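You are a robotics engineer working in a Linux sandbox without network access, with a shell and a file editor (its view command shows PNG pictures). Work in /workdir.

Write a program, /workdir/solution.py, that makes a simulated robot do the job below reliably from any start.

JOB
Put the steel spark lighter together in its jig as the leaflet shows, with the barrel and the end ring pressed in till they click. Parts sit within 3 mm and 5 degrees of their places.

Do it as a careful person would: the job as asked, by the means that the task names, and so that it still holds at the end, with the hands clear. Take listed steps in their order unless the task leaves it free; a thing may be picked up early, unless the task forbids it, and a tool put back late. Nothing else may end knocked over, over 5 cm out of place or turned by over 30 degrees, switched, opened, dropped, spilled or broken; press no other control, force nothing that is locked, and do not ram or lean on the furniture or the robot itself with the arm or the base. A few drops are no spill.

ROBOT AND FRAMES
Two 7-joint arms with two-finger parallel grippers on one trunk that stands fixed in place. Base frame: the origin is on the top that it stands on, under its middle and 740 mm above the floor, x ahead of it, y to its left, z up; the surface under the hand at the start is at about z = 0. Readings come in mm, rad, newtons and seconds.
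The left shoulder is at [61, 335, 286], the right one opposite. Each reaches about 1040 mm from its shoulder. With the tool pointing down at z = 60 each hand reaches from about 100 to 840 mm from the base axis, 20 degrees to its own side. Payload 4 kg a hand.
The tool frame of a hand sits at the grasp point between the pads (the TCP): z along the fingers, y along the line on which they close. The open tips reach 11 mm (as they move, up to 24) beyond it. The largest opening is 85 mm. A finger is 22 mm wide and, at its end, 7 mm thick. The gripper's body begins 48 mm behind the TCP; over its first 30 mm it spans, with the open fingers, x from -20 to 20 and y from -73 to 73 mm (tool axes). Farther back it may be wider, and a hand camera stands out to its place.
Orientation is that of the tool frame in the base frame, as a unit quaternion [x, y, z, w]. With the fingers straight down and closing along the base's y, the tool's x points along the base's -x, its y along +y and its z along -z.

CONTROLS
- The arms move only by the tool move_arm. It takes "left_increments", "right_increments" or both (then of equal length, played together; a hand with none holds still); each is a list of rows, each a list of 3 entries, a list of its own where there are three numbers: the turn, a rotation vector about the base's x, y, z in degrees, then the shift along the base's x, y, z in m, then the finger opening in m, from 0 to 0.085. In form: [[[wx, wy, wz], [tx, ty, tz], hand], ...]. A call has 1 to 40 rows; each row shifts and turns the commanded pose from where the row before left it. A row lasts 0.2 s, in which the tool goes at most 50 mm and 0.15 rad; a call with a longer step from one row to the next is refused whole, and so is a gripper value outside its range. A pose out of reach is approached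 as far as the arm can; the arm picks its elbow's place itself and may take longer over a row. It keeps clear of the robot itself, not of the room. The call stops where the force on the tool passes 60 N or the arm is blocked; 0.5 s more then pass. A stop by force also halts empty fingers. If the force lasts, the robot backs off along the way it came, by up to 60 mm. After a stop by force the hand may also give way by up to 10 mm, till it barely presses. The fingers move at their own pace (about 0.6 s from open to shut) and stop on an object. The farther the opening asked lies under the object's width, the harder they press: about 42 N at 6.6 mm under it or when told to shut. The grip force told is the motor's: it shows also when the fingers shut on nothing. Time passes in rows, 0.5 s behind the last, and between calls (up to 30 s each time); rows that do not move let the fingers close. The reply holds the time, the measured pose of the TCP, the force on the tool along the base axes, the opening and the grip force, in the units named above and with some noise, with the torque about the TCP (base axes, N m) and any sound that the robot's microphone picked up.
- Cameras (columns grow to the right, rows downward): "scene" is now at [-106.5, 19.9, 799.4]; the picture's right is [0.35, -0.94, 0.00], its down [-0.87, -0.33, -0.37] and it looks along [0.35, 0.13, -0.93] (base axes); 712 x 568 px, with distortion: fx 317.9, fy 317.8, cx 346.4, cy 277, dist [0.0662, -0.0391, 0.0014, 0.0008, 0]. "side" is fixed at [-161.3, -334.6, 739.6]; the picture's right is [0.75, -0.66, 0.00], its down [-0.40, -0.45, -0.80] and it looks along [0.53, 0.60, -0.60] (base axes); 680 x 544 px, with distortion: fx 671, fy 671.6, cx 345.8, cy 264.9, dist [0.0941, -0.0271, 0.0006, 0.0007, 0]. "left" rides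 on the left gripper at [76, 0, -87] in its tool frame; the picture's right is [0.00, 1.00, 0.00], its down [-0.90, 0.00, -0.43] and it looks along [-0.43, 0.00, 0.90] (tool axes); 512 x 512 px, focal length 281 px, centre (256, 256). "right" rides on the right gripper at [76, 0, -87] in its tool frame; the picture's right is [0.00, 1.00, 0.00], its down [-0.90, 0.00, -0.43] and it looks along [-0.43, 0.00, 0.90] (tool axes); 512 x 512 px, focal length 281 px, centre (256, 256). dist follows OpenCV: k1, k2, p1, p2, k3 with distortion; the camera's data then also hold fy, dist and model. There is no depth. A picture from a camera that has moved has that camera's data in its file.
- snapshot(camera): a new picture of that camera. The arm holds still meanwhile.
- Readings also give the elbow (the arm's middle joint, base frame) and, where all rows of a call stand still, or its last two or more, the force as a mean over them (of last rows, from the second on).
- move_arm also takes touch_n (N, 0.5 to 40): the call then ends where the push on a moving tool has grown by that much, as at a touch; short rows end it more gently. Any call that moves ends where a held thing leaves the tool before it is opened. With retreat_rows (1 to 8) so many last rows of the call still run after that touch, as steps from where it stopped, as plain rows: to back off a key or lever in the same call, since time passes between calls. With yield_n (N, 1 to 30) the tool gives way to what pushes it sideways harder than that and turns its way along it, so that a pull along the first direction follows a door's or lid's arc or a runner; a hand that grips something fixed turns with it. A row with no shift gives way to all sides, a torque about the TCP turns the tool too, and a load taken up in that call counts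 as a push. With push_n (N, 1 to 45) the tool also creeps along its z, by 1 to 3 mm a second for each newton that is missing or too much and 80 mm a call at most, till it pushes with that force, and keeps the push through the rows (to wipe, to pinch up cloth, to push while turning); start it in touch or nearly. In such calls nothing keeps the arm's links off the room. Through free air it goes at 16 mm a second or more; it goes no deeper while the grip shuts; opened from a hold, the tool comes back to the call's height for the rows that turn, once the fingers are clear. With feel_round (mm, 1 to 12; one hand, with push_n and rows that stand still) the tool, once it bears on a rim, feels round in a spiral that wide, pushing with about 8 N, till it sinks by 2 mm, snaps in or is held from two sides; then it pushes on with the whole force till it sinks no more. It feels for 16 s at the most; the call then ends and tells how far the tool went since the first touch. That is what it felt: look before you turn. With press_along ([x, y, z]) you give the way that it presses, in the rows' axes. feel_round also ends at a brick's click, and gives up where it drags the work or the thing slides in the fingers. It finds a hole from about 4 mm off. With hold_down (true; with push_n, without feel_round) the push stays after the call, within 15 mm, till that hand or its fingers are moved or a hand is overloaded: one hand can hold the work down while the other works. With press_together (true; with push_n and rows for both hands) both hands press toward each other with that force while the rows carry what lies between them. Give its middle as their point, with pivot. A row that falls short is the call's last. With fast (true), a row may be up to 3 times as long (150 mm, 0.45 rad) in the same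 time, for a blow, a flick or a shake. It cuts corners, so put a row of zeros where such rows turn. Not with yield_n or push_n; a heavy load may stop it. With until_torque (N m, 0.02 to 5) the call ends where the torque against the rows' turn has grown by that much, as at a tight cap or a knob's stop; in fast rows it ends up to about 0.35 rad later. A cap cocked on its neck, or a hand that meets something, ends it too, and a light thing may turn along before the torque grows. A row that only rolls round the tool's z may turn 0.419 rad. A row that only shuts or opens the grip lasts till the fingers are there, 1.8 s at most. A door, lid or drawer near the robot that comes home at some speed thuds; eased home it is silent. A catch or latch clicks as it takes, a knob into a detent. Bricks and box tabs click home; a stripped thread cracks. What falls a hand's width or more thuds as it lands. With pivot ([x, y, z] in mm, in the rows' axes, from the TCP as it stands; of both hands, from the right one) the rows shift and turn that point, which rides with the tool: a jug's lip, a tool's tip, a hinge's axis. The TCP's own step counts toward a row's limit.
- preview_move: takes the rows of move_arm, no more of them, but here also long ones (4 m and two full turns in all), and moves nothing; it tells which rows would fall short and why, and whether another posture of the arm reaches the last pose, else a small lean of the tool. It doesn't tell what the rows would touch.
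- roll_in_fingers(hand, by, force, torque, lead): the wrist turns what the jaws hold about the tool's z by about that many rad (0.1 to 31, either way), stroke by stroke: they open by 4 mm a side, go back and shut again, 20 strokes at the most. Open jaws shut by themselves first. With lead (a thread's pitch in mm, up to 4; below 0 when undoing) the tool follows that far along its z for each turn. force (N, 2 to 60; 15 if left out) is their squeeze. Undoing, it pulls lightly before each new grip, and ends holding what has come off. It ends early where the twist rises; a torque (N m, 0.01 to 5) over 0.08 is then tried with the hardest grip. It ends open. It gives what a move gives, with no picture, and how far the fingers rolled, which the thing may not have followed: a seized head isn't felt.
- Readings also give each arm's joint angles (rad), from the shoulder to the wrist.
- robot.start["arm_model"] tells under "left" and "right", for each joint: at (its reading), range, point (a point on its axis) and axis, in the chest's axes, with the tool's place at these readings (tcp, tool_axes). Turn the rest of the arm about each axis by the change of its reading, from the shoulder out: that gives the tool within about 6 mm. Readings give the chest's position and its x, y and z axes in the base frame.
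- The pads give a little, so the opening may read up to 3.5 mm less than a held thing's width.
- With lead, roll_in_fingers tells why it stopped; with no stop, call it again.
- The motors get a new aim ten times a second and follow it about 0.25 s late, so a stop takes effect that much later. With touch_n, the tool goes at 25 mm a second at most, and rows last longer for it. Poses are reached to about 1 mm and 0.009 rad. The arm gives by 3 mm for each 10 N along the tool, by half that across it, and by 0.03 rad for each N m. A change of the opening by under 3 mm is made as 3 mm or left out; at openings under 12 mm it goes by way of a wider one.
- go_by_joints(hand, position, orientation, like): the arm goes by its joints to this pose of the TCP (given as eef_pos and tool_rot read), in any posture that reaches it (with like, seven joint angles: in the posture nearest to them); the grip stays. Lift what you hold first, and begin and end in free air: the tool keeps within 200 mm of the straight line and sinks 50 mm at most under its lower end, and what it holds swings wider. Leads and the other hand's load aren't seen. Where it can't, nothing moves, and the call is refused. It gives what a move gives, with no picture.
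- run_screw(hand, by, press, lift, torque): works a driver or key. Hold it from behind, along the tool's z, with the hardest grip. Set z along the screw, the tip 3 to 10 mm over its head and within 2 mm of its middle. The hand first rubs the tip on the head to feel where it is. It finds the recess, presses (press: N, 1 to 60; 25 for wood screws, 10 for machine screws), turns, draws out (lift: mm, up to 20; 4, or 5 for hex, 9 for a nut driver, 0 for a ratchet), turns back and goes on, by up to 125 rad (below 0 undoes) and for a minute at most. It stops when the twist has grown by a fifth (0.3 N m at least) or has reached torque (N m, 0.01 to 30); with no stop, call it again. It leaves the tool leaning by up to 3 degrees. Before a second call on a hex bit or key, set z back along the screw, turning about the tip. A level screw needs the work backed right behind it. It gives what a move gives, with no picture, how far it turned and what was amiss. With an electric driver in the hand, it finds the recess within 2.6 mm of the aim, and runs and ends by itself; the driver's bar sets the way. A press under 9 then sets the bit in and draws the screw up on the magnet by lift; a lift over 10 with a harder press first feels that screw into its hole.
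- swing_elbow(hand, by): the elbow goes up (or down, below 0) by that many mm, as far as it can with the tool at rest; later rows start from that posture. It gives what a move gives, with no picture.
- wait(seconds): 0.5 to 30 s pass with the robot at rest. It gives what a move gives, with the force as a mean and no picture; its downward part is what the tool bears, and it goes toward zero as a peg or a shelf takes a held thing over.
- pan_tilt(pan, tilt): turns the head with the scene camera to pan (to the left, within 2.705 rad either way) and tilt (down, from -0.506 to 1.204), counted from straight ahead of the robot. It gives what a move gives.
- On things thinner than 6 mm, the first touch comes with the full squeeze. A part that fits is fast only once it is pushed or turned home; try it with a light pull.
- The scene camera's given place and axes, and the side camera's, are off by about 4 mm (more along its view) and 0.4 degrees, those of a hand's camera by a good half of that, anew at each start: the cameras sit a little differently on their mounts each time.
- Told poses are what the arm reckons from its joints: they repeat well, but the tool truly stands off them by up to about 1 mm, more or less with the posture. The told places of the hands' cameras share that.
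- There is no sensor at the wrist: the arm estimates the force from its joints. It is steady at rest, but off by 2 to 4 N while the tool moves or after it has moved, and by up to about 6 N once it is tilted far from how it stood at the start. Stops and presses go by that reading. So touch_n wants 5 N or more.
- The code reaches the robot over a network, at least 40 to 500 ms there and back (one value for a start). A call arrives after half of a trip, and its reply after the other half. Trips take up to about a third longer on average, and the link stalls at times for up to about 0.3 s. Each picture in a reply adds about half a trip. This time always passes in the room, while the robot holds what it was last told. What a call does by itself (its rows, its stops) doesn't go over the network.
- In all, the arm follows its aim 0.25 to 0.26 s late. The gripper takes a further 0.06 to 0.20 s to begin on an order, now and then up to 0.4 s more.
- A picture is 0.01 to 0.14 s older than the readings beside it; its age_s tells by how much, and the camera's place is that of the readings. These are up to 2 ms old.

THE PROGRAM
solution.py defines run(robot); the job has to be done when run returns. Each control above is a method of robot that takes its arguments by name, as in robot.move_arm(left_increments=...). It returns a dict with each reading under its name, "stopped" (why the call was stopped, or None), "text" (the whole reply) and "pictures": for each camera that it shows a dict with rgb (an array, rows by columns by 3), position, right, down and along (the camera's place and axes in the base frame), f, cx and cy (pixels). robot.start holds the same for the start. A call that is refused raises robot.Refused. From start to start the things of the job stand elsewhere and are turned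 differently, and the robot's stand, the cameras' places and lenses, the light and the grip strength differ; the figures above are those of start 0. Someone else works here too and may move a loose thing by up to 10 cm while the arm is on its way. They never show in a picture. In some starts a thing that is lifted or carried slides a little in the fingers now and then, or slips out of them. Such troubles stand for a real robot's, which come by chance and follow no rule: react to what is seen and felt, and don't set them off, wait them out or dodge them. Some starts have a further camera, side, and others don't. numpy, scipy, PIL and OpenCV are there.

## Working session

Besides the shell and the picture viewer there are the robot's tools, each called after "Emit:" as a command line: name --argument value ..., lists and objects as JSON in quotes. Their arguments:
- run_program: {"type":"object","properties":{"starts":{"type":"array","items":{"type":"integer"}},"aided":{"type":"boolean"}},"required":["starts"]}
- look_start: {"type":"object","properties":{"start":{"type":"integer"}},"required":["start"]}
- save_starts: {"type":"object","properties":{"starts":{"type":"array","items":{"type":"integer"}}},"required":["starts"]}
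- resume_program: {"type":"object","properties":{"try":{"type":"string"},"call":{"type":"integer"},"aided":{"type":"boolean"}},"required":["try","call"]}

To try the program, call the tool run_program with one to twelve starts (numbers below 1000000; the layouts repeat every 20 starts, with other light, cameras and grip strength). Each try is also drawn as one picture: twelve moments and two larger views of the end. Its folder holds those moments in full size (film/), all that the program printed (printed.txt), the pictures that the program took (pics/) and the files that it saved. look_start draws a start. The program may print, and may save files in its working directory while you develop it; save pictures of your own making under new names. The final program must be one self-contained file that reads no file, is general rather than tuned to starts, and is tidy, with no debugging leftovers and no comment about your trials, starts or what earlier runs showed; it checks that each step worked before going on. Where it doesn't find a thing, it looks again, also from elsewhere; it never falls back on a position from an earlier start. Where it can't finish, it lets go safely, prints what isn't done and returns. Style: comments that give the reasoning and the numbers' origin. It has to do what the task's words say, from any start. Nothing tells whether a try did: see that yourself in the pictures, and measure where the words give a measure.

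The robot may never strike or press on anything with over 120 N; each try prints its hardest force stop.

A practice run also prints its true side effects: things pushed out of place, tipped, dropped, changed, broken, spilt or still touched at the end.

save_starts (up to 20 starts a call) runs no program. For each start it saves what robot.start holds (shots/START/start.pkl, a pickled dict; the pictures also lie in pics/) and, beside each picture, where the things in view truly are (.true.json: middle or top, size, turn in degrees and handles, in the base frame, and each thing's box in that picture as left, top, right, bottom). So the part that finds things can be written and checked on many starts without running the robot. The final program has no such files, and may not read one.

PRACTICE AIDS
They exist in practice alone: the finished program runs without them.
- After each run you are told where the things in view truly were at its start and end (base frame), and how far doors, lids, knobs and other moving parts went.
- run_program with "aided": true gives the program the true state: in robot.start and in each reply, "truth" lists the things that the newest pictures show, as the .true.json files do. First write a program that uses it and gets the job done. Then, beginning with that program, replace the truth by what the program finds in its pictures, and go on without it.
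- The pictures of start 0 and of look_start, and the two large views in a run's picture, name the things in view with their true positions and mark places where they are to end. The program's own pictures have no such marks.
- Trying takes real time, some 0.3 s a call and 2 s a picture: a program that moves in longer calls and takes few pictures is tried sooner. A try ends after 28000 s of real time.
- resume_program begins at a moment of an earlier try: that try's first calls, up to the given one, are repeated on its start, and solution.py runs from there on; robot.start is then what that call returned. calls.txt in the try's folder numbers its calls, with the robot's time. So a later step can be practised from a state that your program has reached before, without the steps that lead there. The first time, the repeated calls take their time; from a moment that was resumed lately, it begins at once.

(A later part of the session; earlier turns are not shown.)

```bash
cd /workdir && cat src/30_fit.py src/35_find.py
```

```text
# --------------------------------------------------------------------------
# Pictures, and fitting bodies to their edges
# --------------------------------------------------------------------------

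def ramp(values, zero, one):
    return np.clip((values - zero) / (one - zero), 0, 1)


def colour_classes(rgb, tint):
    """How blue, red, yellow, grey and black each pixel is, from 0 to 1, and the board's tint.

    Ratios of the channels don't change in shade. With the board's blue set to a
    warmth of -0.48, wood reads +0.5 and steel, black and white about 0; red has
    a greenness under -0.2, yellow over 0.12, and all else about 0. `tint` is the
    board's warmth and greenness in an earlier picture of this camera. Without
    it, the board has to show: it is then known as the coldest thing in sight.
    """
    r, g, b = np.moveaxis(np.log(cv2.GaussianBlur(rgb, (0, 0), 0.8) + 6), 2, 0)
    warmth, green, lit = r - b, g - (r + b) / 2, g > min(np.log(60), np.median(g) - 0.2)
    board = lit & (warmth < 0.2 + (tint[0] if tint else np.percentile(warmth[lit], 1)))
    if board.sum() > 1000 or not tint:
        tint = np.median(warmth[board]), np.median(green[board])
    warmth, green = warmth - tint[0] - 0.48, green - tint[1] + 0.02
    red, yellow = ramp(green, -0.12, -0.24), ramp(green, 0.08, 0.16)
    plain = 1 - np.maximum(red, yellow)
    grey = ramp(np.abs(warmth + 0.02), 0.33, 0.23) * plain
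    # Black takes on the tint of what lies round it, but has under half its
    # brightness; where it shines it is grey.
    brightness = cv2.GaussianBlur(rgb.max(2), (0, 0), 0.8)
    relative = brightness / (cv2.medianBlur(np.uint8(brightness), 71) + 1.0)
    return {"blue": ramp(warmth, -0.28, -0.38) * plain, "red": red, "yellow": yellow, "grey": grey,
            "black": np.maximum(ramp(relative, 0.58, 0.45) * plain, grey)}, tint


class View:
    """A picture with its camera's pose. `screens` are the bodies that may hide things."""

    def __init__(self, picture, mount=None, screens=(), tint=None):
        self.f, self.centre = picture["f"], np.array([picture["cx"], picture["cy"]]) - 0.5
        self.rgb = picture["rgb"].astype(np.float32)
        if "dist" in picture:
            lens = np.array([[self.f, 0, self.centre[0]], [0, self.f, self.centre[1]], [0, 0, 1]])
            self.rgb = cv2.undistort(self.rgb, lens, np.array(picture["dist"], float))
        axes = np.column_stack([picture[k] for k in ("right", "down", "along")])
        self.told = frame(Rotation.from_matrix(axes).as_matrix(), picture["position"])
        self.T = self.told if mount is None else self.told @ mount
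        self.screens = list(screens)
        self.colours, self.tint = colour_classes(self.rgb, tint)
        # Light smoothing takes out the grain; slopes are taken relative to the
        # brightness, so that an edge counts alike in light and in shade.
        smooth = cv2.GaussianBlur(self.rgb, (0, 0), 0.6)
        self.slopes = [cv2.Scharr(smooth, -1, dx, 1 - dx) / 32 for dx in (1, 0)]
        self.level = cv2.GaussianBlur(self.rgb.mean(2), (0, 0), 2.5) + 25

    @property
    def eye(self):
        return self.T[:3, 3]

    def project(self, points):
        local = apply(inv(self.T), points)
        return self.centre + self.f * local[..., :2] / np.maximum(local[..., 2:], 1)

    def ray(self, pixels):
        flat = (np.asarray(pixels, float) - self.centre) / self.f
        return unit(np.concatenate([flat, np.ones_like(flat[..., :1])], -1) @ self.T[:3, :3].T)

    def on_level(self, pixels, z):
        """Where the pixels' rays meet the height z."""
        ray = self.ray(pixels)
        return self.eye + ray * (z - self.eye[2]) / np.minimum(ray[..., 2:], -0.05)

    def scale(self, point):
        """Pixels to a millimetre at that point."""
        return self.f / max(apply(inv(self.T), point)[2], 1)

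    def cover(self, bodies):
        """A mask of the pixels that the bodies cover, each solid taken as convex."""
        mask = np.zeros(self.rgb.shape[:2], np.uint8)
        for body in bodies:
            for solid in body.solids:
                points = apply(body.T, solid.corners)
                points = points[(points - self.eye) @ self.T[:3, 2] > 20]
                if len(points) > 2:
                    cv2.fillConvexPoly(mask, cv2.convexHull(np.int32(self.project(points) * 8)), 1, shift=3)
        return mask

    def sees(self, points, bodies):
        """Which points lie in the picture with none of the bodies in front of them."""
        pixels = self.project(points)
        seen = np.all((pixels > 4) & (pixels < np.array(self.rgb.shape[1::-1]) - 5), 1)
        # Steps of 1 mm near the point catch the thinnest wall, the barrel's 1.5 mm.
        steps = np.r_[0.7:30:1.0, 30:170:2.5]
        towards = unit(self.eye - points)
        for body in bodies:
            size = np.linalg.norm(body.high - body.low) / 2
            live = seen & (np.linalg.norm(np.cross(body.middle - points, towards), axis=1) < size)
            if live.any():
                trail = points[live, None] + steps[:, None] * towards[live, None]
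                blocked = body.distance(trail.reshape(-1, 3), 0) < -0.12
                seen[live] = ~blocked.reshape(-1, len(steps)).any(1)
        return seen


def sample(image, pixels):
    pixels = pixels.astype(np.float32)
    return cv2.remap(image, pixels[..., 0], pixels[..., 1], cv2.INTER_CUBIC, borderMode=cv2.BORDER_REPLICATE)


class Trace:
    """A body's visible edge points in one view, with the picture's edges across each of them."""

    def __init__(self, view, body, others, width):
        self.view, self.body = view, body
        # A point every 2 pixels or so; big bodies get a few hundred in all.
        step = max(2 / view.scale(body.middle), np.linalg.norm(body.high - body.low) / 120)
        eye = apply(inv(body.T), view.eye)
        curves = [c for s in body.solids for c in s.edges(eye, step)]
        points = apply(body.T, np.vstack([c[0] for c in curves]))
        tangents = np.vstack([c[1] for c in curves]) @ body.T[:3, :3].T
        seen = view.sees(points, [body] + others + view.screens)
        self.points, tangents = points[seen], tangents[seen]
        self.count = len(self.points)
        if not self.count:
            return
        self.pixels = view.project(self.points)
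        along = unit(view.project(self.points + 0.1 * tangents) - self.pixels)
        self.normals = np.c_[-along[:, 1], along[:, 0]]
        # How far each pixel moves across its edge for a millimetre along x, y, z.
        self.gain = np.stack([((view.project(self.points + 0.1 * e) - self.pixels) * self.normals).sum(1) * 10
                              for e in np.eye(3)], 1)
        offsets = np.arange(-width - 1, width + 1.1, 0.5)
        grid = self.pixels[:, None] + offsets[:, None] * self.normals[:, None]
        gx, gy = (sample(g, grid) for g in view.slopes)
        across = ((gx * self.normals[:, :1, None] + gy * self.normals[:, 1:, None]) ** 2).sum(2)
        height = np.sqrt(across)
        a, b, c = height[:, :-2], height[:, 1:-1], height[:, 2:]
        self.offsets = offsets[1:-1] + 0.25 * (a - c) / np.minimum(a - 2 * b + c, -1e-6)
        # Grain gives a relative slope of about 0.02 a pixel; 0.07 counts as half an edge.
        # An edge that runs across the model's counts for nothing.
        relative = b / sample(view.level, grid[:, 1:-1])
        aligned = (across / ((gx ** 2 + gy ** 2).sum(2) + 1e-6))[:, 1:-1]
        self.strength = ((b > a) & (b >= c)) * relative ** 2 / (relative ** 2 + 0.07 ** 2) * aligned ** 3
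        best = np.argsort(-self.strength, 1)[:, :int(3 + width / 2)]
        self.strength = np.take_along_axis(self.strength, best, 1)
        self.offsets = np.take_along_axis(self.offsets, best, 1).clip(-99, 99)

    def match(self, moved, sigma):
        """Weights of the picture's edges, for points that have moved by `moved` pixels."""
        return self.strength * np.exp(-0.5 * ((self.offsets - moved[..., None]) / sigma) ** 2)

    def support(self, sigma=0.8):
        """The share of the points that lie on an edge of the picture."""
        return float(self.match(np.zeros(self.count), sigma).max(1).mean()) if self.count else 0.0

    def rows(self, pivot):
        """Pixel motion for a shift (mm) and a turn (rad) about the pivot."""
        return np.c_[self.gain, np.cross(self.points - pivot, self.gain)]


def looseness(mm, degrees, axes=None):
    """The weight matrix of a prior, from its spreads along and about three axes."""
    weights = np.diag(1 / np.r_[np.broadcast_to(mm, 3), np.radians(np.broadcast_to(degrees, 3))] ** 2)
    both = np.kron(np.eye(2), np.eye(3) if axes is None else axes[:3, :3])
    return both @ weights @ both.T


def nudge(step, pivot):
    return shift(step[:3]) @ about(pivot, frame(Rotation.from_rotvec(step[3:]).as_matrix()))


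def fit(views, free, cameras=(), fixed=(), width=5):
    """Move bodies, and cameras, till the bodies' edges lie on those of the pictures.

    free:    (body, prior) pairs; the prior ties the body to the pose it came with.
    cameras: (views, prior) pairs; the views share one error of the camera's
             mount, and the prior is in the camera's axes.
    Edges are sought within `width` pixels. Returns each free body's support.
    """
    bodies = [body for body, _ in free]
    priors = [prior for _, prior in list(free) + list(cameras)]
    prior = np.zeros((6 * len(priors),) * 2)
    for i, block in enumerate(priors):
        prior[6 * i:6 * i + 6, 6 * i:6 * i + 6] = block
    total = np.zeros(len(prior))
    for reach in (width, max(width / 2, 2.5), 2, None):
        traces = [Trace(v, b, [o for o in bodies + list(fixed) if o is not b], reach or 2)
                  for v in views for b in bodies]
        traces = [t for t in traces if t.count]
        if reach is None or not traces:
            break
        jacobians = []
        for t in traces:
            J = np.zeros((t.count, len(total)))
            i = bodies.index(t.body)
            J[:, 6 * i:6 * i + 6] = t.rows(t.body.middle)
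            for i, (group, _) in enumerate(cameras, len(bodies)):
                if t.view in group:
                    J[:, 6 * i:6 * i + 6] = -t.rows(t.view.eye) @ np.kron(np.eye(2), t.view.T[:3, :3])
            jacobians.append(J)
        step = np.zeros(len(total))
        # Edges are matched softly, first from afar and then ever more closely.
        for sigma in np.geomspace(reach / 2, max(reach / 6, 0.5), 10):
            lhs, rhs = prior.copy(), -prior @ total
            for t, J in zip(traces, jacobians):
                weights = t.match(J @ step, sigma)
                mass = weights.sum(1) + 1e-9
                # Neighbouring points err alike, so each counts for a third.
                trust = mass / (mass + 0.25) / (3 * sigma ** 2)
                lhs += J.T @ (J * trust[:, None])
                rhs += J.T @ (trust * (weights * t.offsets).sum(1) / mass)
            step = np.linalg.solve(lhs, rhs)
        total += step
        for i, body in enumerate(bodies):
            body.T = nudge(step[6 * i:6 * i + 6], body.middle) @ body.T
        for i, (group, _) in enumerate(cameras, len(bodies)):
            for view in group:
                view.T = view.T @ nudge(step[6 * i:6 * i + 6], np.zeros(3))
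    return [sum(t.support() * t.count for t in traces if t.body is b)
            / max(sum(t.count for t in traces if t.body is b), 1) for b in bodies]


# --------------------------------------------------------------------------
# Finding things in pictures
# --------------------------------------------------------------------------

# Both ends of these look and fit alike.
REVERSIBLE = ("crystal", "slug")
# These stand in the rack, at these places on the board.
RACKED = {"barrel": (62.5, 98, 11), "electrode": (62.5, 158, 11)}
# Edge support plus colour fill: the right thing scores from 0.75 (in glare) to 1.7,
# but up to 1.35 even in a wrong attitude.
FOUND, LIKELY, SURE = 0.7, 1.1, 1.4


def square(size):
    return np.ones((size, size), np.uint8)


def spread(view, mask, z):
    """The mask's biggest patch, laid on the height z."""
    contours = cv2.findContours(mask, cv2.RETR_EXTERNAL, cv2.CHAIN_APPROX_SIMPLE)[0]
    if not contours:
        return np.zeros((0, 2), np.float32)
    return view.on_level(max(contours, key=cv2.contourArea)[:, 0], z)[:, :2].astype(np.float32)


def find_board(views):
    """The board, from the outline of its blue top; None if too little of it shows."""
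    masks = [cv2.morphologyEx(np.uint8(v.colours["blue"] > 0.5), cv2.MORPH_OPEN, square(3)) for v in views]
    points = np.vstack([spread(v, cv2.morphologyEx(m, cv2.MORPH_CLOSE, square(9)), 11) for v, m in zip(views, masks)])
    if len(points) < 4:
        return None
    (x, y), (a, b), degrees = cv2.minAreaRect(points)
    if abs(min(a, b) - 240) > 40 or abs(max(a, b) - 560) > 100:
        return None
    return SHAPES["board"].at(shift(x, y, 0) @ turn(Z, wrap(degrees + 90 * (a > b), 180)))


def find_leaflet(views, board):
    """The leaflet, from the long edge on which its pale sheet stands behind the board."""
    points = []
    for view in views:
        pixels = np.stack(np.meshgrid(*map(np.arange, view.rgb.shape[1::-1])), -1)
        x, y, _ = np.moveaxis(apply(inv(board.T), view.on_level(pixels, 0)), 2, 0)
        mask = np.uint8((view.colours["grey"] > 0.5) & (x > 115) & (np.abs(y) < 500))
        # Opening by 15 pixels (25 mm) takes off any part that leans on the sheet.
        points.append(spread(view, cv2.morphologyEx(mask, cv2.MORPH_OPEN, square(15)), 0))
    points = np.vstack(points)
    if len(points) < 4:
        return None
    hull = cv2.approxPolyDP(cv2.convexHull(points), 9, True)[:, 0]
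    edges = [(a, b) for a, b in zip(hull, np.roll(hull, -1, 0)) if abs(np.linalg.norm(b - a) - 420) < 40]
    if not edges:
        return None
    a, b = min(edges, key=lambda e: (e[0] + e[1]) @ board.T[:2, 0])
    return SHAPES["leaflet"].at(shift(*(a + b) / 2, 0) @ turn(Z, wrap(heading(b - a) + 90, 180)))


def ground(world, point, without=None):
    """The height of what a part at that place would rest on."""
    tops = [0.0]
    for body in (world[name] for name in ("board", "jig") if name in world and name != without):
        x, y, _ = apply(inv(body.T), point)
        tops += [body.foot[2] + s.high[2] for s in body.solids if s.distance(np.array([[x, y, s.high[2] - 0.1]]), 1) < 0]
    return max(tops)


def painted(body):
    """The coloured solids of a body, as a body."""
    return Body(body.name, [s for s in body.solids if s.colour], body.T)


def attitudes(name, upright):
    """The ways in which the part may stand, or else lie or lean, so close that its ends move by 8 mm."""
    shape = SHAPES[name]
    step = min(30, np.degrees(8 / np.linalg.norm(shape.corners - painted(shape).middle, axis=1).max()))
    spins = np.arange(0, 180, step) if name == "grip" else [0]
    if upright:
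        return [turn(Z, s) for s in spins]
    # Besides lying flat, parts lean on the board's edge or the leaflet by about 35 or 70 degrees.
    tilts = {"grip": (90,), "jig": (), "barrel": (90,), "electrode": (90,)}.get(name, (35, 70, 90, 110, 145))
    result = [turn(Z, h) @ turn(X, t) for t in tilts if t <= 90 or name not in REVERSIBLE for h in np.arange(0, 360, step)]
    if name == "grip":
        result += [turn(Z, h) @ turn(X, 30) @ turn(Z, s) for h in range(0, 360, 45) for s in range(0, 180, 20)]
    if name in ("grip", "ring"):
        result += [turn(Z, s) @ turn(X, 180) for s in spins]
    return result


def colour_map(view, name, others):
    """Where the picture has the part's colour, leaving out what the other things explain."""
    colour = painted(SHAPES[name]).solids[0].colour
    known = [b for b in others + view.screens if b.name not in ("table", "board", "wall")]
    if colour == "red":
        known = [b for b in known if b.name in ("grip", "plunger")]
    else:
        # The rack and the holder have dark holes, and look yellow in strong light.
        known += [Body("board", b.solids[1:], b.T) for b in others if b.name == "board" and name not in RACKED]
    return view.colours[colour] * (1 - cv2.dilate(view.cover(known), square(3)))


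def likeness(views, maps, body, others, sigma=0.8):
    """Edge support, plus how well the colour fills the body's outline and stops there."""
    scores, weights = [0], [1e-9]
    for view, colours in zip(views, maps):
        trace = Trace(view, body, others, max(2, 2 * sigma))
        inside = view.cover([painted(body)])
        if trace.count < 12 or not inside.any():
            continue
        around = cv2.dilate(inside, square(9)) - cv2.dilate(inside, square(3))
        fill = cv2.mean(colours, inside)[0] - cv2.mean(colours, around)[0]
        scores.append(trace.support(sigma) + fill)
        weights.append(trace.count)
    return float(np.average(scores, weights=weights))


def resting(body):
    """The prior of a part at rest: standing, it can only shift and spin."""
    if min(body.tilt, 180 - body.tilt) < 4:
        return looseness((4, 4, 0.7), (1, 1, 15) if body.name in RACKED else (0.3, 0.3, 15))
    return looseness((4, 4, 2), 12)


def track(views, body, world, prior=None):
    """The body fitted afresh from where it was, with its score."""
    body, others = body.at(body.T), [b for b in world.values() if b.name != body.name]
    fit(views, [(body, resting(body) if prior is None else prior)], fixed=others)
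    if prior is None and 4 < body.tilt < 176:
        # Depth is what the pictures tell least well, but the part has to rest on something.
        gap = min(b.distance(body.corners, 5).min() for b in others if b.name in ("table", "board", "jig"))
        body.T = shift(0, 0, -gap) @ body.T
        fit(views, [(body, looseness((2, 2, 0.3), 2))], fixed=others, width=3)
    return likeness(views, [colour_map(v, body.name, others) for v in views], body, others), body


def patches(view, colours, shape, world, near):
    """The middle pixels of the colour's patches that lie on the table and could be the shape."""
    size = np.prod(np.sort(shape.high - shape.low)[1:])
    # Opening takes off the grey line, up to 4 pixels wide, where blue and wood meet.
    width = 5 if shape.solids[0].colour in ("grey", "black") else 3
    mask = cv2.morphologyEx(np.uint8(colours > 0.5), cv2.MORPH_CLOSE, square(width))
    _, _, stats, centres = cv2.connectedComponentsWithStats(cv2.morphologyEx(mask, cv2.MORPH_OPEN, square(width)))
    for area, pixel in zip(stats[1:, cv2.CC_STAT_AREA], centres[1:]):
        place = view.on_level(pixel, 20)
        on_table = place[0] > 60 and abs(place[1] - world["board"].foot[1]) < 520
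        on_ray = near is None or np.linalg.norm(np.cross(near - view.eye, view.ray(pixel))) < 45
        if on_table and on_ray and 0.1 < area / view.scale(place) ** 2 / size < 3:
            yield pixel


def laid(shape, T, view, pixel, world):
    """The shape in that attitude on the pixel's line of sight, as far along it as the ground allows."""
    anchor, corners = painted(shape.at(T)).middle, shape.at(T).corners
    lowest = corners[corners[:, 2] < corners[:, 2].min() + 0.3].mean(0)
    for level in {ground(world, view.on_level(pixel, z + anchor[2] - lowest[2]) + lowest - anchor, shape.name) for z in (0, 11)}:
        body = shape.at(shift(view.on_level(pixel, level + anchor[2] - lowest[2]) - anchor) @ T)
        if world["leaflet"].distance(body.corners, 0).min() > -6:
            yield body


def search(views, name, world, near=None):
    """The best (score, body) for the part, on any patch of its colour (within 45 mm of `near`)."""
    shape, others = SHAPES[name], [b for b in world.values() if b.name != name]
    maps = [colour_map(v, name, others) for v in views]
    spots = [(v, pixel) for v, colours in zip(views, maps) for pixel in patches(v, colours, painted(shape), world, near)]
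    best = (0, None)
    for upright in (True, False):
        guesses = [(likeness(views, maps, body, others, 2), i, body) for i, spot in enumerate(spots)
                   for T in attitudes(name, upright) for body in laid(shape, T, *spot, world)]
        guesses.sort(key=lambda g: -g[0])
        for _, _, body in guesses[:3 if upright else 6]:
            score, body = track(views, body, world)
            # A leaning pose has more freedom to fit, so it has to be clearly better.
            if score > best[0] + (0.1 if best[1] and not upright and best[1].tilt < 4 else 0):
                best = (score, body)
        if best[0] > (LIKELY if near is None else SURE):
            break
        spots = [spots[i] for i in list(dict.fromkeys(g[1] for g in guesses))[:3]]
    return best
```

```bash
cd /workdir && cat dev/rec.py dev/hooks.py dev/ut.py mk.sh calls.py sc.py t9.py; ls runs | tail -30
```

```text
# ---- dev recorder ----
import pickle as _pk, traceback as _tb, time as _tm
np.set_printoptions(precision=2, suppress=True, linewidth=200)
LOG = []
class _Rec:
    def __init__(s, r): s._r = r; s.start = r.start; s.Refused = r.Refused; s.n = 0; s.truth = {}; s.clock = 0; s.upd(r.start)
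    def upd(s, rep):
        for o in rep.get('truth') or []: s.truth[o['name'].split()[-1]] = o
        s.clock = rep.get('clock', s.clock)
    def __getattr__(s, name):
        f = getattr(s._r, name)
        def g(**k):
            s.n += 1
            rep = f(**k); s.upd(rep)
            for c, p in (rep.get('pictures') or {}).items(): p['n'] = (s.n, c)
            LOG.append(('call', s.n, name, k, {a: b for a, b in rep.items() if a != 'pictures'}))
            odd = [l[:110] for l in rep['text'].split('\n') if (l.startswith(('heard', 'stopped in')) or 'out of reach' in l) and 'as was asked' not in l and 'snap' not in l]
            if odd: print('   #%d t=%.0f' % (s.n, s.clock), odd)
            return rep
        return g
_vinit = View.__init__
def _vi(self, picture, *a, **k):
    _vinit(self, picture, *a, **k); self.n = picture.get('n')
View.__init__ = _vi
def _b(b): return (b.name, b.T.copy(), len(b.solids), 2 * b.solids[0].low[1] if b.name == 'hand' else 0)
def _v(v): return dict(n=v.n, T=v.T.copy(), told=v.told, screens=[_b(b) for b in v.screens if b.name != 'link'])
_run = run
def run(robot):
    global R
    R = _Rec(robot)
    for c, p in robot.start['pictures'].items(): p['n'] = (0, c)
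    try: _run(R)
    except Exception: print(_tb.format_exc())
    print('END t=%.0f calls=%d cpu=%.0f' % (R.clock, R.n, _tm.process_time()))
    _pk.dump(LOG, open('log.pkl', 'wb'))
VERB = 1
VIEWS = []
def _wrap(cls, name, after):
    f = getattr(cls, name)
    def g(self, *a, **k):
        n = len(VIEWS); r = f(self, *a, **k); after(self, r, VIEWS[n:], *a, **k); return r
    setattr(cls, name, g)
def _say(*a):
    if VERB: print('#%d t%.0f' % (R.n, R.clock), *a)
def _log(job, tag, views):
    LOG.append(('scene', tag, R.n, [_v(v) for v in views], [_b(b) for b in job.world.values()], [_b(a.load.at(a.T @ a.load.T)) for a in job.arms if a.load], dict(R.truth)))
def _err(b):
    o = R.truth.get(b.name)
    return '' if not o else 'e%s/%d' % ((b.middle - o['centre']).round(1), o['tilt'])
_wrap(Arm, 'look', lambda s, r, v: VIEWS.append(r))
def _sight(job, r, views, arm, fresh=None, first=0):
    _log(job, 'sight', views)
    n = arm.load.name if arm.load else fresh or job.placed[-1]
    b = arm.load.at(arm.T @ arm.load.T) if arm.load else job.world.get(n)
    if b is None: return _say('sight', r)
    ref = job.world['jig' if n == 'grip' else 'grip' if n == 'barrel' else 'barrel']
    at = ref.top if n != 'barrel' else ref.foot
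    p = apply(b.T, (0, 0, 76 if n == 'electrode' else 0))
    if VERB > 1 or not arm.load: _say(' sight', n, 'h %.1f' % job.height(b), 'off', (p - at)[:2], 'tilt %.1f' % b.tilt, 'wing %.1f' % job.wing_error(b if n == 'grip' else job.world['grip']), 'sup', np.array(list(r.values())), _err(b))
_wrap(Job, 'sight', _sight)
_wrap(Job, 'inspect', lambda j, r, v, n: _say('inspect', n, 'NOT FOUND') if not r else (_log(j, 'inspect ' + n, v[-2:]), _say('inspect', n, r.side, j.world[n].middle.round(0), 'tilt %.0f' % j.world[n].tilt, _err(j.world[n]))))
_wrap(Job, 'survey', lambda j, r, v, *a: (_log(j, 'survey', v), _say('survey', len(v), 'missing', [n for n in j.loose() if n not in j.world])))
_wrap(Job, 'pick', lambda j, r, v, g: (_log(j, 'pick', v), _say(' pick', g.arm.side, 'cost %.1f lean %.0f pitch %.0f gap %.1f' % (g.cost, angle(g.T[:3, 2], -Z), angle(g.load.axis, -Z), g.arm.read('finger_gap')))))
_wrap(Job, 'pass_gate', lambda j, r, v, arm, *a: _say(' gate', a, r, 'h %.1f' % j.height(arm.held), 'F', arm.read('force'), 'looks', len(v) // 2))
_wrap(Job, 'press_home', lambda j, r, v, n: _say(' press', n, j.readings['sounds']))
_wrap(Job, 'shows_in_barrel', lambda j, r, v, a, n: (_log(j, 'installed ' + n, v[-1:]), _say(' bore', n, r, '%.3f' % cv2.mean(v[-1].colours['yellow'], v[-1].cover([Body('b', [rod(7, (-1, 0))], shift(j.world['barrel'].top))]))[0])))
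_wrap(Job, 'set_down', lambda j, r, v, a, w: _say(' set down', a.side, w, 'F', a.read('force')))
import glob,json,pickle,sys
import numpy as np,cv2
from mont import mont
np.set_printoptions(precision=2,suppress=True,linewidth=170)
def load_src(upto='99'):
    import types
    m=types.ModuleType('S'); src=''.join(open(f).read() for f in sorted(glob.glob('/workdir/src/*.py')) if f.split('/')[-1][:2]<=upto)
    open('/tmp/S.py','w').write(src); exec(compile(src,'/tmp/S.py','exec'),m.__dict__); return m
def pic(path):
    d=json.load(open(path[:-4]+'.json')); d['rgb']=cv2.imread(path)[:,:,::-1].copy(); return d
def overlay(S,view,bodies,tag='',size=420,margin=10,fixed=(),rot=True,plain=False,centre=None,half=None):
    P=np.vstack([view.project(b.skin(5)) for b in bodies]); c=(P.min(0)+P.max(0))/2; h=(P.max(0)-P.min(0)).max()/2+margin
    if centre is not None: c=np.array(centre,float)
    if half is not None: h=half
    s=size/(2*h); M=np.array([[s,0,size/2-s*c[0]],[0,s,size/2-s*c[1]]])
    if rot: M=-M+[[0,0,size],[0,0,size]]
    im=cv2.warpAffine(np.ascontiguousarray(view.rgb[:,:,::-1]),M,(size,size),flags=cv2.INTER_CUBIC)
    im=(255*(im.clip(0,255)/255)**0.7).astype(np.uint8)
    if not plain:
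      for b in bodies:
        t=S.Trace(view,b,[o for o in list(bodies)+list(fixed) if o is not b],2)
        if not t.count: continue
        m=t.match(np.zeros(t.count),.8).max(1)
        for p,w in zip(t.pixels@M[:,:2].T+M[:,2],m):
            cv2.circle(im,tuple(np.round(p*8).astype(int)),8,(0,255,0) if w>.35 else (255,0,255),-1,cv2.LINE_AA,3)
    cv2.putText(im,tag,(3,13),0,.45,(0,255,255),1)
    return im
class Run:
    def __init__(s,S,d):
        s.S=S; s.d=d if d.startswith('runs') else sorted(glob.glob(f'runs/*{d}'))[-1]; s.L=pickle.load(open(s.d+'/log.pkl','rb'))
        ns=[e[1] for e in s.L if e[0]=='call' and e[2]=='snapshot']
        fs=[f for f in sorted(glob.glob(s.d+'/pics/*.png'),key=lambda f:int(f.split('/')[-1].split('_')[0])) if '/000_' not in f]
        s.files=dict(zip(ns,fs)); s.truth=([e[1] for e in s.L if e[0]=='truth'] or [None])[-1]
    def file(s,n): return s.files[n[0]] if n[0] else f'{s.d}/pics/000_{n[1]}.png'
    def body(s,b):
        S=s.S
        if b[0]=='hand': return S.Body('hand',S.hand_shape(int(round(b[3]))).solids[:b[2]],b[1])
        return S.SHAPES[b[0]].at(b[1].copy())
    def view(s,v):
        V=s.S.View(pic(s.file(v['n'])),screens=[s.body(b) for b in v['screens']]); V.T=v['T'].copy(); V.n=v['n']; return V
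    def shots(s,tag,side=None): return [s.view(e[3]) for e in s.L if e[0]=='shot' and e[1]==tag and side in(None,e[2])]
def tomo(S,pairs,rs,zs,vis=True):
    """mean oriented edge strength on circles (r,z) of bodies; pairs=(view,body)"""
    a=np.linspace(0,2*np.pi,48,endpoint=False); Z,Rr,A=np.meshgrid(zs,rs,a,indexing='ij')
    P=np.stack([Rr*np.cos(A),Rr*np.sin(A),Z],-1).reshape(-1,3); Tn=np.stack([-np.sin(A),np.cos(A),0*A],-1).reshape(-1,3)
    acc=0
    for v,b in pairs:
        p=v.project(S.apply(b.T,P)); t=S.unit(v.project(S.apply(b.T,P+.1*Tn))-p)
        g=p.reshape(len(zs),-1,2); gx,gy=(S.sample(s,g).reshape(-1,3) for s in v.slopes); lev=S.sample(v.level,g).reshape(-1)
        ac=np.linalg.norm(-gx*t[:,1:]+gy*t[:,:1],axis=1)/lev; al=np.linalg.norm(gx*t[:,:1]+gy*t[:,1:],axis=1)/lev
        acc=acc+np.sqrt(np.maximum(ac-al,0)).reshape(len(zs),len(rs),-1).mean(2)
    return acc/len(pairs)
def tomoimg(S,pairs,name,rr,zr,step=.2,px=24):
    rs=np.arange(*rr,step); zs=np.arange(*zr,step); m=tomo(S,pairs,rs,zs)
    from scipy.ndimage import maximum_filter
    pk=np.argwhere((m==maximum_filter(m,7))&(m>m.min()+.3*(m.max()-m.min())))
    print(name,'peaks',[(round(float(rs[j]),1),round(float(zs[i]),1),round(float(m[i,j]),2)) for i,j in sorted(pk,key=lambda q:-m[q[0],q[1]])[:9]])
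    im=cv2.applyColorMap((255*(m-m.min())/(m.max()-m.min())).astype(np.uint8)[::-1],cv2.COLORMAP_INFERNO); im=cv2.resize(im,None,fx=px*step,fy=px*step,interpolation=cv2.INTER_CUBIC)
    for so in S.SHAPES[name].solids:
        if not so.y: cv2.polylines(im,[np.round(np.c_[(so.outline[:,0]-rs[0]+step/2)*px,(zs[-1]+step/2-so.outline[:,1])*px]).astype(np.int32)],True,(0,255,0),1)
    cv2.putText(im,name,(3,13),0,.45,(255,255,255),1); return im
def calibrated(S,R,side):
    J=np.array(R.truth['jig']['centre'])*[1,1,0]+[0,0,11]
    V=R.shots('calib',side)+R.shots('survey',side); jig=S.SHAPES['jig'].at(S.shift(J+[2,-2,0]))
    s=S.fit(V,[(jig,S.looseness((5,5,.1),.05))],[(V,S.looseness((2,2,3),.3))],width=8)
    return S.inv(V[0].told)@V[0].T,jig,V,s[0],J
DATA=sorted(glob.glob('runs/009*')+glob.glob('runs/010*'))
def state(S,R,n):
    """A Job as it stood after call n (world from the last scene logged)."""
    class Rb: pass
    r=Rb(); r.start={}
    for e in R.L:
        if e[0]=='call' and e[1]<=n: r.start.update(e[4])
    J=S.Job(r); sc=[e for e in R.L if e[0]=='scene' and e[2]<=n][-1]
    for b in sc[4]: J.world[b[0]]=R.body(b)
    return J
def why(S,arm,goal):
    start=arm.aim; roll=arm.posture(start)[2]; joint=arm.sign*np.degrees(arm.read("joint angles")[6])
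    swung=S.frame((S.swing(start[:3,2],goal[:3,2])@start)[:3,:3],goal[:3,3])
    spin=arm.posture(goal)[2]-(joint+S.wrap(roll-joint)+S.wrap(arm.posture(swung)[2]-roll))
    print('start',start[:3,3],'z',start[:3,2],'goal',goal[:3,3],'z',goal[:3,2],'spin %.0f roll %.0f joint %.0f -> %.0f'%(spin,roll,joint,arm.posture(goal)[2]))
    top=max(start[2,3],goal[2,3])
    for h in [None]+list(np.arange(top,max(top,420)+1,20)):
        A,B=(T if h is None else S.shift(0,0,h-T[2,3])@T for T in (start,goal)); ac=[A]+S.eased(A,B,spin,15)
        bad={b.name:round(float(arm.room(ac,85,[b],arm.load)),1) for b in arm.obstacles() if arm.room(ac,85,[b],arm.load)<11}
        st=[arm.strain(T) for T in ac]; i=int(np.argmax(st)); T=ac[i]; e,w,r=arm.posture(T)
        print(h,'strain %.2f at %d/%d span %.0f bend %.0f roll %.0f tw %.0f'%(st[i],i,len(ac),np.linalg.norm(w-arm.shoulder),S.angle(w-e,T[:3,2]),r,S.angle(np.cross(e-arm.shoulder,w-e),np.cross(w-e,T[:3,2]))),bad)
#!/bin/sh
# mk.sh [verbosity]: dev build
cat src/*.py dev/rec.py dev/hooks.py | sed "s/^VERB = 1/VERB = ${1:-1}/" > solution.py && python -m py_compile solution.py
from dev.ut import *
S=load_src(); R=Run(S,sys.argv[1]); lo,hi=int(sys.argv[2]),int(sys.argv[3]); last={}
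for e in R.L:
    if e[0]!='call' or 'left_eef_pos' not in e[4]: continue
    rep=e[4]
    if lo<=e[1]<=hi:
        side=[s for s in('left','right') if s+'_increments' in e[3]]
        if side:
            s=side[0]; rows=e[3][s+'_increments']; d=np.sum([r[1] for r in rows],0)*1000; w=np.sum([r[0] for r in rows],0)
            p=np.array(rep[s+'_eef_pos']); p0=np.array(last[s+'_eef_pos'])
            print(e[1],'t%.1f'%rep['clock'],s[0],len(rows),'ask',d,'w',w.round(1),'err',p-p0-d,'p',p,'F',rep[s+'_force'],'gap',rep[s+'_finger_gap'],{k:v for k,v in e[3].items() if 'incr' not in k},'STOP' if rep['stopped'] else '')
        else: print(e[1],'t%.1f'%rep['clock'],e[2],e[3])
    last=rep
"""sc.py RUN tagfilter [from to] : overlays of logged scenes"""
from dev.ut import *
import os
S=load_src(); R=Run(S,sys.argv[1]); lo,hi=(map(int,sys.argv[3:5]) if len(sys.argv)>3 else (0,9999))
ims=[]; size=int(os.environ.get('SZ',300)); plain=os.environ.get('PLAIN')
for e in R.L:
    if e[0]!='scene' or not e[1].startswith(tuple(sys.argv[2].split(','))) or not lo<=e[2]<=hi: continue
    W={b[0]:R.body(b) for b in e[4]}; held=[R.body(b) for b in e[5]]
    for v in e[3]:
        V=R.view(v)
        if e[1]=='sight' or e[1].startswith('inst'):
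            B=[b for n,b in W.items() if n in S.STEPS and np.linalg.norm((b.foot-W['jig'].foot)[:2])<10]
            c=max([b.top for b in B+[W['jig']]],key=lambda p:p[2])
            if held and held[0].name=='barrel' and held[0].foot[2]<80: c=held[0].top-[0,0,20]
            B=B+held+[W['jig']]; half=float(os.environ.get('HALF',38))*V.scale(c); c=V.project(c)
        elif e[1]=='survey': B=[b for n,b in W.items() if n in S.STEPS or n in('jig','board','leaflet')]; c=(256,256); half=256
        else:
            n=e[1].split()[-1] if e[1]!='pick' else held[0].name
            b=W.get(n) or held[0]; B=[b] if n in W else []; p=b.middle-([0,0,20] if e[1]=='pick' else 0); c=V.project(p); half=45*V.scale(p)
        ims.append(overlay(S,V,B or [W['jig']],'%s #%d'%(e[1],v['n'][0]),size,fixed=[W['board']] if e[1]!='survey' else [],centre=c,half=half,plain=plain,rot=True))
mont(ims,'a.png',int(os.environ.get('COLS',6)))
from dev.ut import *
import time,sys
S=load_src()
from tab import truth
from multiprocessing import Pool
KEY={'finger grip':'grip','long electrode':'electrode','piezo crystal':'crystal','striker slug':'slug','push plunger':'plunger','steel barrel':'barrel','end ring':'ring'}
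class Rb: pass
def setup(i):
    t=truth(i); r=Rb(); r.start=pickle.load(open(f'shots/{i}/start.pkl','rb')); J=S.Job(r); w=J.world
    j=np.array(t['upright jig']['centre'])*[1,1,0]
    w['jig']=S.SHAPES['jig'].at(S.shift(j+[0,0,11])); w['board']=S.SHAPES['board'].at(S.shift(j-[10,0,0]))
    o=t['spark lighter leaflet']; w['leaflet']=S.SHAPES['leaflet'].at(S.shift(np.array(o['centre'])*[1,1,0])@S.turn(S.Z,o['yaw']+90)@S.shift(-96.5,0,0)); w['wall']=S.SHAPES['wall'].at(w['leaflet'].T)
    for k,n in KEY.items():
        o=t[k]; c=np.array(o['centre'],float); R=S.turn(S.Z,o['yaw']); sh=S.SHAPES[n]
        if o['tilt']>5 and o['tilt']<175:
            if n=='plunger': R=S.turn(S.Y,o['tilt'])
            if n=='grip': R=S.turn(S.Z,o['yaw'])@S.turn(S.X,-90)@S.turn(S.Z,-11)
            if n=='ring':
                d=c-w['board'].foot; h=(0 if d[0]>0 else 180) if abs(d[0])>110 else (90 if d[1]>0 else 270)
                R=S.turn(S.Z,h)@S.turn(S.Y,o['tilt'])
        w[n]=sh.at(S.shift(c)@R@S.shift(0,0,-sh.high[2]/2))
    if i in(1,3,7,10): n='grip' if i<4 else 'plunger'; w[n].T=pickle.load(open(f'/tmp/pose{i}.pkl','rb')); w[n].T[2,3]-=w[n].corners[:,2].min()
    return J
def job(i):
    J=setup(i); w=J.world; out=f'{i}:'
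    for n,st in S.STEPS.items():
        t=time.time(); b=w[n]
        try: arm,P=S.close_views(J.arms,b)
        except S.Setback as e: out+=f'\n   {n} NOVIEW'; arm=J.arms[0]
        t1=time.time()
        A=[arm,arm.other]; H=S.HANDLES[n]
        g=S.choose_grasp(A,b,H,lambda l:J.seats(n),st.mouth+S.HOVER-st.let_go); mode=''
        if not g: sp=S.free_spots(w,n); g=S.choose_grasp(A,b,H,lambda l:S.rests(l,sp,False),40); mode='STAND '
        if not g: g=S.choose_grasp(A,b,H[-1:],lambda l:S.rests(l,sp,True),40); mode='LIE '
        if not g: out+=f'\n   {n} NONE {time.time()-t:.0f}s'
        elif g.cost>2.2 or mode or time.time()-t>4:
            out+=f'\n   {n} {mode}{g.arm.side}{"*" if g.arm is not arm else ""} cost {g.cost:.1f} lean {S.angle(g.T[:3,2],-S.Z):.0f} pitch {S.angle(g.load.axis,-S.Z):.0f} top {g.load.top-[0,0,S.fingertip(g.width)]} open {g.opening} strain {g.arm.strain(g.T):.2f} t {t1-t:.1f}+{time.time()-t1:.1f}'
        del w[n]
        if n not in S.HIDDEN: w[n]=S.SHAPES[n].at(J.seat(n,st.seat))
    return out
if __name__=='__main__':
    for o in Pool(2).map(job,list(map(int,sys.argv[1:]))): print(o)
002_start0
003_start0
004_start0
005_start14
006_start14
007_start13
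008_start17
009_start1
009_start10
010_start22
010_start23
010_start26
010_start27
010_start28
010_start32
010_start33
010_start35
010_start36
010_start38
011_start14
012_start31
012_start34
013_start29
013_start37
013_start40
013_start54
017_start61
017_start63
017_start67
017_start70
```

```bash
cd /workdir && for r in 61 63 67 70; do echo == $r; grep -v "sight\|^   #" runs/017_start$r/printed.txt | tail -32 | cut -c1-170; done
```

```text
== 61
#29 t86 survey 2 missing []
#35 t108 inspect grip right [207. 187.  11.] tilt 91 e[-0.7 -0.1 -0.5]/90
#41 t124  pick right cost 3.9 lean 2 pitch 90 gap 65.6
#46 t141  set down right [True] F [-0.2 -1.1 -0.7]
#50 t147 inspect grip right [283. 172.  23.] tilt 89 e[-1.1  0.3  0.2]/90
#57 t169  pick left cost 8.4 lean 44 pitch 45 gap 66.0
#69 t200  gate ('jig', 92) True h 86.8 F [-0.6 -0.2  2.5] looks 1
#78 t222 inspect barrel left [418. 118.  82.] tilt 0 e[0.9 0.  0.4]/0
#84 t238  pick left cost 0.0 lean 0 pitch 0 gap 18.8
#99 t278  gate ('grip', 5) True h -70.2 F [-0.1 -1.   2.5] looks 1
#111 t300  press barrel ['heard: snap']
Setback with the electrode: the right hand has no free way.
Setback with the electrode: the right hand has no free way.
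Setback with the electrode: the right hand has no free way.
Setback with the electrode: the right hand has no free way.
Setback with the electrode: the right hand has no free way.
Setback with the electrode: the right hand has no free way.
Setback with the electrode: the right hand has no free way.
Setback with the electrode: the right hand has no free way.
Not done: the electrode couldn't be put in its place. Not in the jig: electrode, crystal, slug, plunger, ring.
END t=389 calls=129 cpu=85
== 63
#69 t202  gate ('jig', 92) True h 86.5 F [0.  1.1 1.2] looks 2
#78 t224 inspect barrel left [417. 118.  82.] tilt 0 e[ 0.3  0.4 -0. ]/0
#84 t239  pick left cost 0.0 lean 0 pitch 0 gap 18.8
#100 t280  gate ('grip', 5) True h -70.1 F [-1.8  0.5  5.7] looks 1
#112 t301  press barrel ['heard: snap']
#117 t328 inspect electrode left [418. 178.  54.] tilt 0 e[-0.   0.4 -0.2]/1
#123 t342  pick left cost 0.7 lean 0 pitch 0 gap 13.9
#138 t372  gate ('barrel', 66) True h 64.3 F [-2.  -0.6  1.1] looks 2
#143 t386  bore electrode True 0.078
#148 t399 inspect crystal right [289.   9.  19.] tilt 0 e[-0.6 -0.3 -0.8]/0
#154 t416  pick right cost 1.2 lean 0 pitch 0 gap 13.9
#166 t455  gate ('barrel', 142) True h 136.5 F [-0.4  0.2  2.6] looks 2
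#171 t477  bore crystal True 0.761
#176 t491 inspect slug left [ 343. -188.   18.] tilt 0 e[0.5 0.5 0. ]/0
#182 t505  pick left cost 0.0 lean 0 pitch 0 gap 13.6
#196 t531  gate ('barrel', 142) True h 138.0 F [-1.1  0.   1.3] looks 2
#201 t544  bore slug True 0.000
#206 t556 inspect plunger right [ 439. -173.   37.] tilt 0 e[-0.3 -0.3  0.3]/0
#213 t578  pick left cost 0.3 lean 0 pitch 0 gap 10.7
#225 t632  gate ('barrel', 142) False h 135.8 F [-1.7 -0.6  2.5] looks 1
#234 t649  gate ('barrel', 142) False h 133.8 F [-0.1 -0.7  2.1] looks 1
Setback with the plunger: the plunger or the barrel doesn't show where it should.
Setback with the plunger: the right hand has no free way.
Setback with the plunger: the right hand has no free way.
Setback with the plunger: the right hand has no free way.
Setback with the plunger: the right hand has no free way.
Setback with the plunger: the right hand has no free way.
Setback with the plunger: the right hand has no free way.
Setback with the plunger: the right hand has no free way.
Not done: the plunger couldn't be put in its place. Not in the jig: plunger, ring.
While clearing away: the right hand has no free way.
END t=737 calls=256 cpu=153
== 67
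Setback with the plunger: on its way the arm was stopped in row 6 (right hand): the held thing left the tool; the commanded pose is now the measured one.
#534 t1480 survey 2 missing []
#539 t1496 inspect plunger left [221. 274.  17.] tilt 91 e[ 1.1 -0.1 -0.7]/92
#546 t1526  pick right cost 6.9 lean 1 pitch 90 gap 10.8
#551 t1544  set down right [True] F [ 0.9 -1.7 -0.9]
#556 t1558 inspect plunger left [220. 270.  17.] tilt 91 e[1.2 0.6 0. ]/92
#563 t1587  pick right cost 7.2 lean 1 pitch 90 gap 10.8
#568 t1599  set down right [True] F [-0.9 -1.3  0.9]
#573 t1613 inspect plunger left [220. 270.  17.] tilt 91 e[ 1.4 -0.2  0.5]/92
#580 t1641  pick right cost 7.6 lean 1 pitch 90 gap 10.8
#586 t1656  set down right [True] F [-0.8  1.3  0.2]
#591 t1670 inspect plunger left [220. 270.  17.] tilt 94 e[ 1.6  0.9 -0.7]/92
#598 t1699  pick right cost 8.6 lean 6 pitch 100 gap 10.8
#604 t1720  set down right [True] F [ 0.9 -0.8  0.5]
Setback with the plunger: no grasp reaches the plunger.
#611 t1739 survey 2 missing []
#616 t1755 inspect plunger right [184.  20.  18.] tilt 93 e[-1.2 -0.2  0.6]/92
#622 t1778  pick right cost 9.1 lean 7 pitch 100 gap 10.8
#627 t1791  set down right [True] F [ 2.4  0.5 -0.7]
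#631 t1796 inspect plunger right [183.  20.  18.] tilt 94 e[-1.1  0.2  0.7]/92
#638 t1827  pick left cost 7.0 lean 4 pitch 90 gap 10.8
#643 t1843  set down left [True] F [-0.7  0.2 -0.5]
#647 t1848 inspect plunger left [185. -80.  17.] tilt 91 e[ 1.1 -0.1  0.2]/92
#653 t1863  pick left cost 10.0 lean 46 pitch 45 gap 10.8
#668 t1895  gate ('barrel', 142) True h 124.6 F [0.1 0.6 7.1] looks 1
#677 t1914 inspect ring right [338. 158.  17.] tilt 0 e[-0.8 -0.1  0. ]/0
#683 t1928  pick right cost 0.5 lean 0 pitch 0 gap 24.5
#696 t1955  gate ('plunger', 168) True h 161.1 F [0.3 0.1 0.9] looks 1
#701 t1964  gate ('barrel', 142) True h 135.8 F [ 1.5 -0.6  3.2] looks 1
#713 t1988  press ring ['heard: snap']
Not done: the last pictures don't show the grip in place. Not in the jig: nothing.
END t=2010 calls=725 cpu=334
== 70
#30 t78 survey 2 missing []
#35 t98 inspect grip right [328. 115.  23.] tilt 0 e[-2.2 -0.2 -0.4]/0
#41 t112  pick right cost 0.4 lean 0 pitch 0 gap 24.0
#54 t136  gate ('jig', 92) True h 86.6 F [ 0.  -0.3  2.9] looks 1
#63 t151 inspect barrel right [415.  19.  82.] tilt 0 e[-2.1  0.6  0.1]/0
#69 t164  pick right cost 0.0 lean 0 pitch 0 gap 18.8
#85 t200  gate ('grip', 5) True h -70.4 F [0.5 0.3 2.4] looks 1
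#97 t218  press barrel ['heard: snap']
#102 t231 inspect electrode left [419.  77.  54.] tilt 1 e[ 1.4 -0.6 -0.2]/1
#108 t244  pick left cost 0.6 lean 1 pitch 0 gap 14.0
#122 t273  gate ('barrel', 66) True h 62.8 F [-0.7 -0.8  2.1] looks 2
#127 t284  bore electrode True 0.076
#131 t289 inspect crystal left [303.  -5.  20.] tilt 0 e[ 1.4 -0.7  0. ]/0
#137 t303  pick left cost 1.1 lean 10 pitch 10 gap 14.0
#148 t320  gate ('barrel', 142) True h 136.5 F [-0.5  0.1  2.3] looks 2
#153 t331  bore crystal True 0.467
#158 t343 inspect slug right [ 493. -298.    7.] tilt 0 e[-2.3  1.3  0.1]/0
#165 t366  pick right cost 2.7 lean 0 pitch 0 gap 14.0
Setback with the slug: on its way the arm was stopped in row 7 (right hand): the held thing left the tool; the commanded pose is now the measured one.
#173 t385 survey 2 missing []
#178 t398 inspect slug right [ 496. -335.    7.] tilt 0 e[-1.8  1.3  0.2]/180
#184 t413  pick right cost 0.9 lean 0 pitch 0 gap 13.6
#195 t432  gate ('barrel', 142) True h 137.6 F [ 1.2 -0.4  0.3] looks 2
#200 t444  bore slug True 0.001
#205 t452 inspect plunger right [ 500. -214.   13.] tilt 75 e[-2.4  1.2  0. ]/76
#212 t480  pick left cost 5.2 lean 25 pitch 100 gap 10.8
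#217 t498  set down left [True] F [-0.1  0.7 -0.1]
#222 t511 inspect plunger right [280.  23.  17.] tilt 92 e[-1.6 -0.2  0.5]/92
#228 t533  pick right cost 8.6 lean 37 pitch 55 gap 10.8
#247 t563  gate ('barrel', 142) False h 133.9 F [-1.8 -0.5  0. ] looks 3
#257 t577  gate ('barrel', 142) False h 134.1 F [-1.5 -0.8  0.1] looks 2
```

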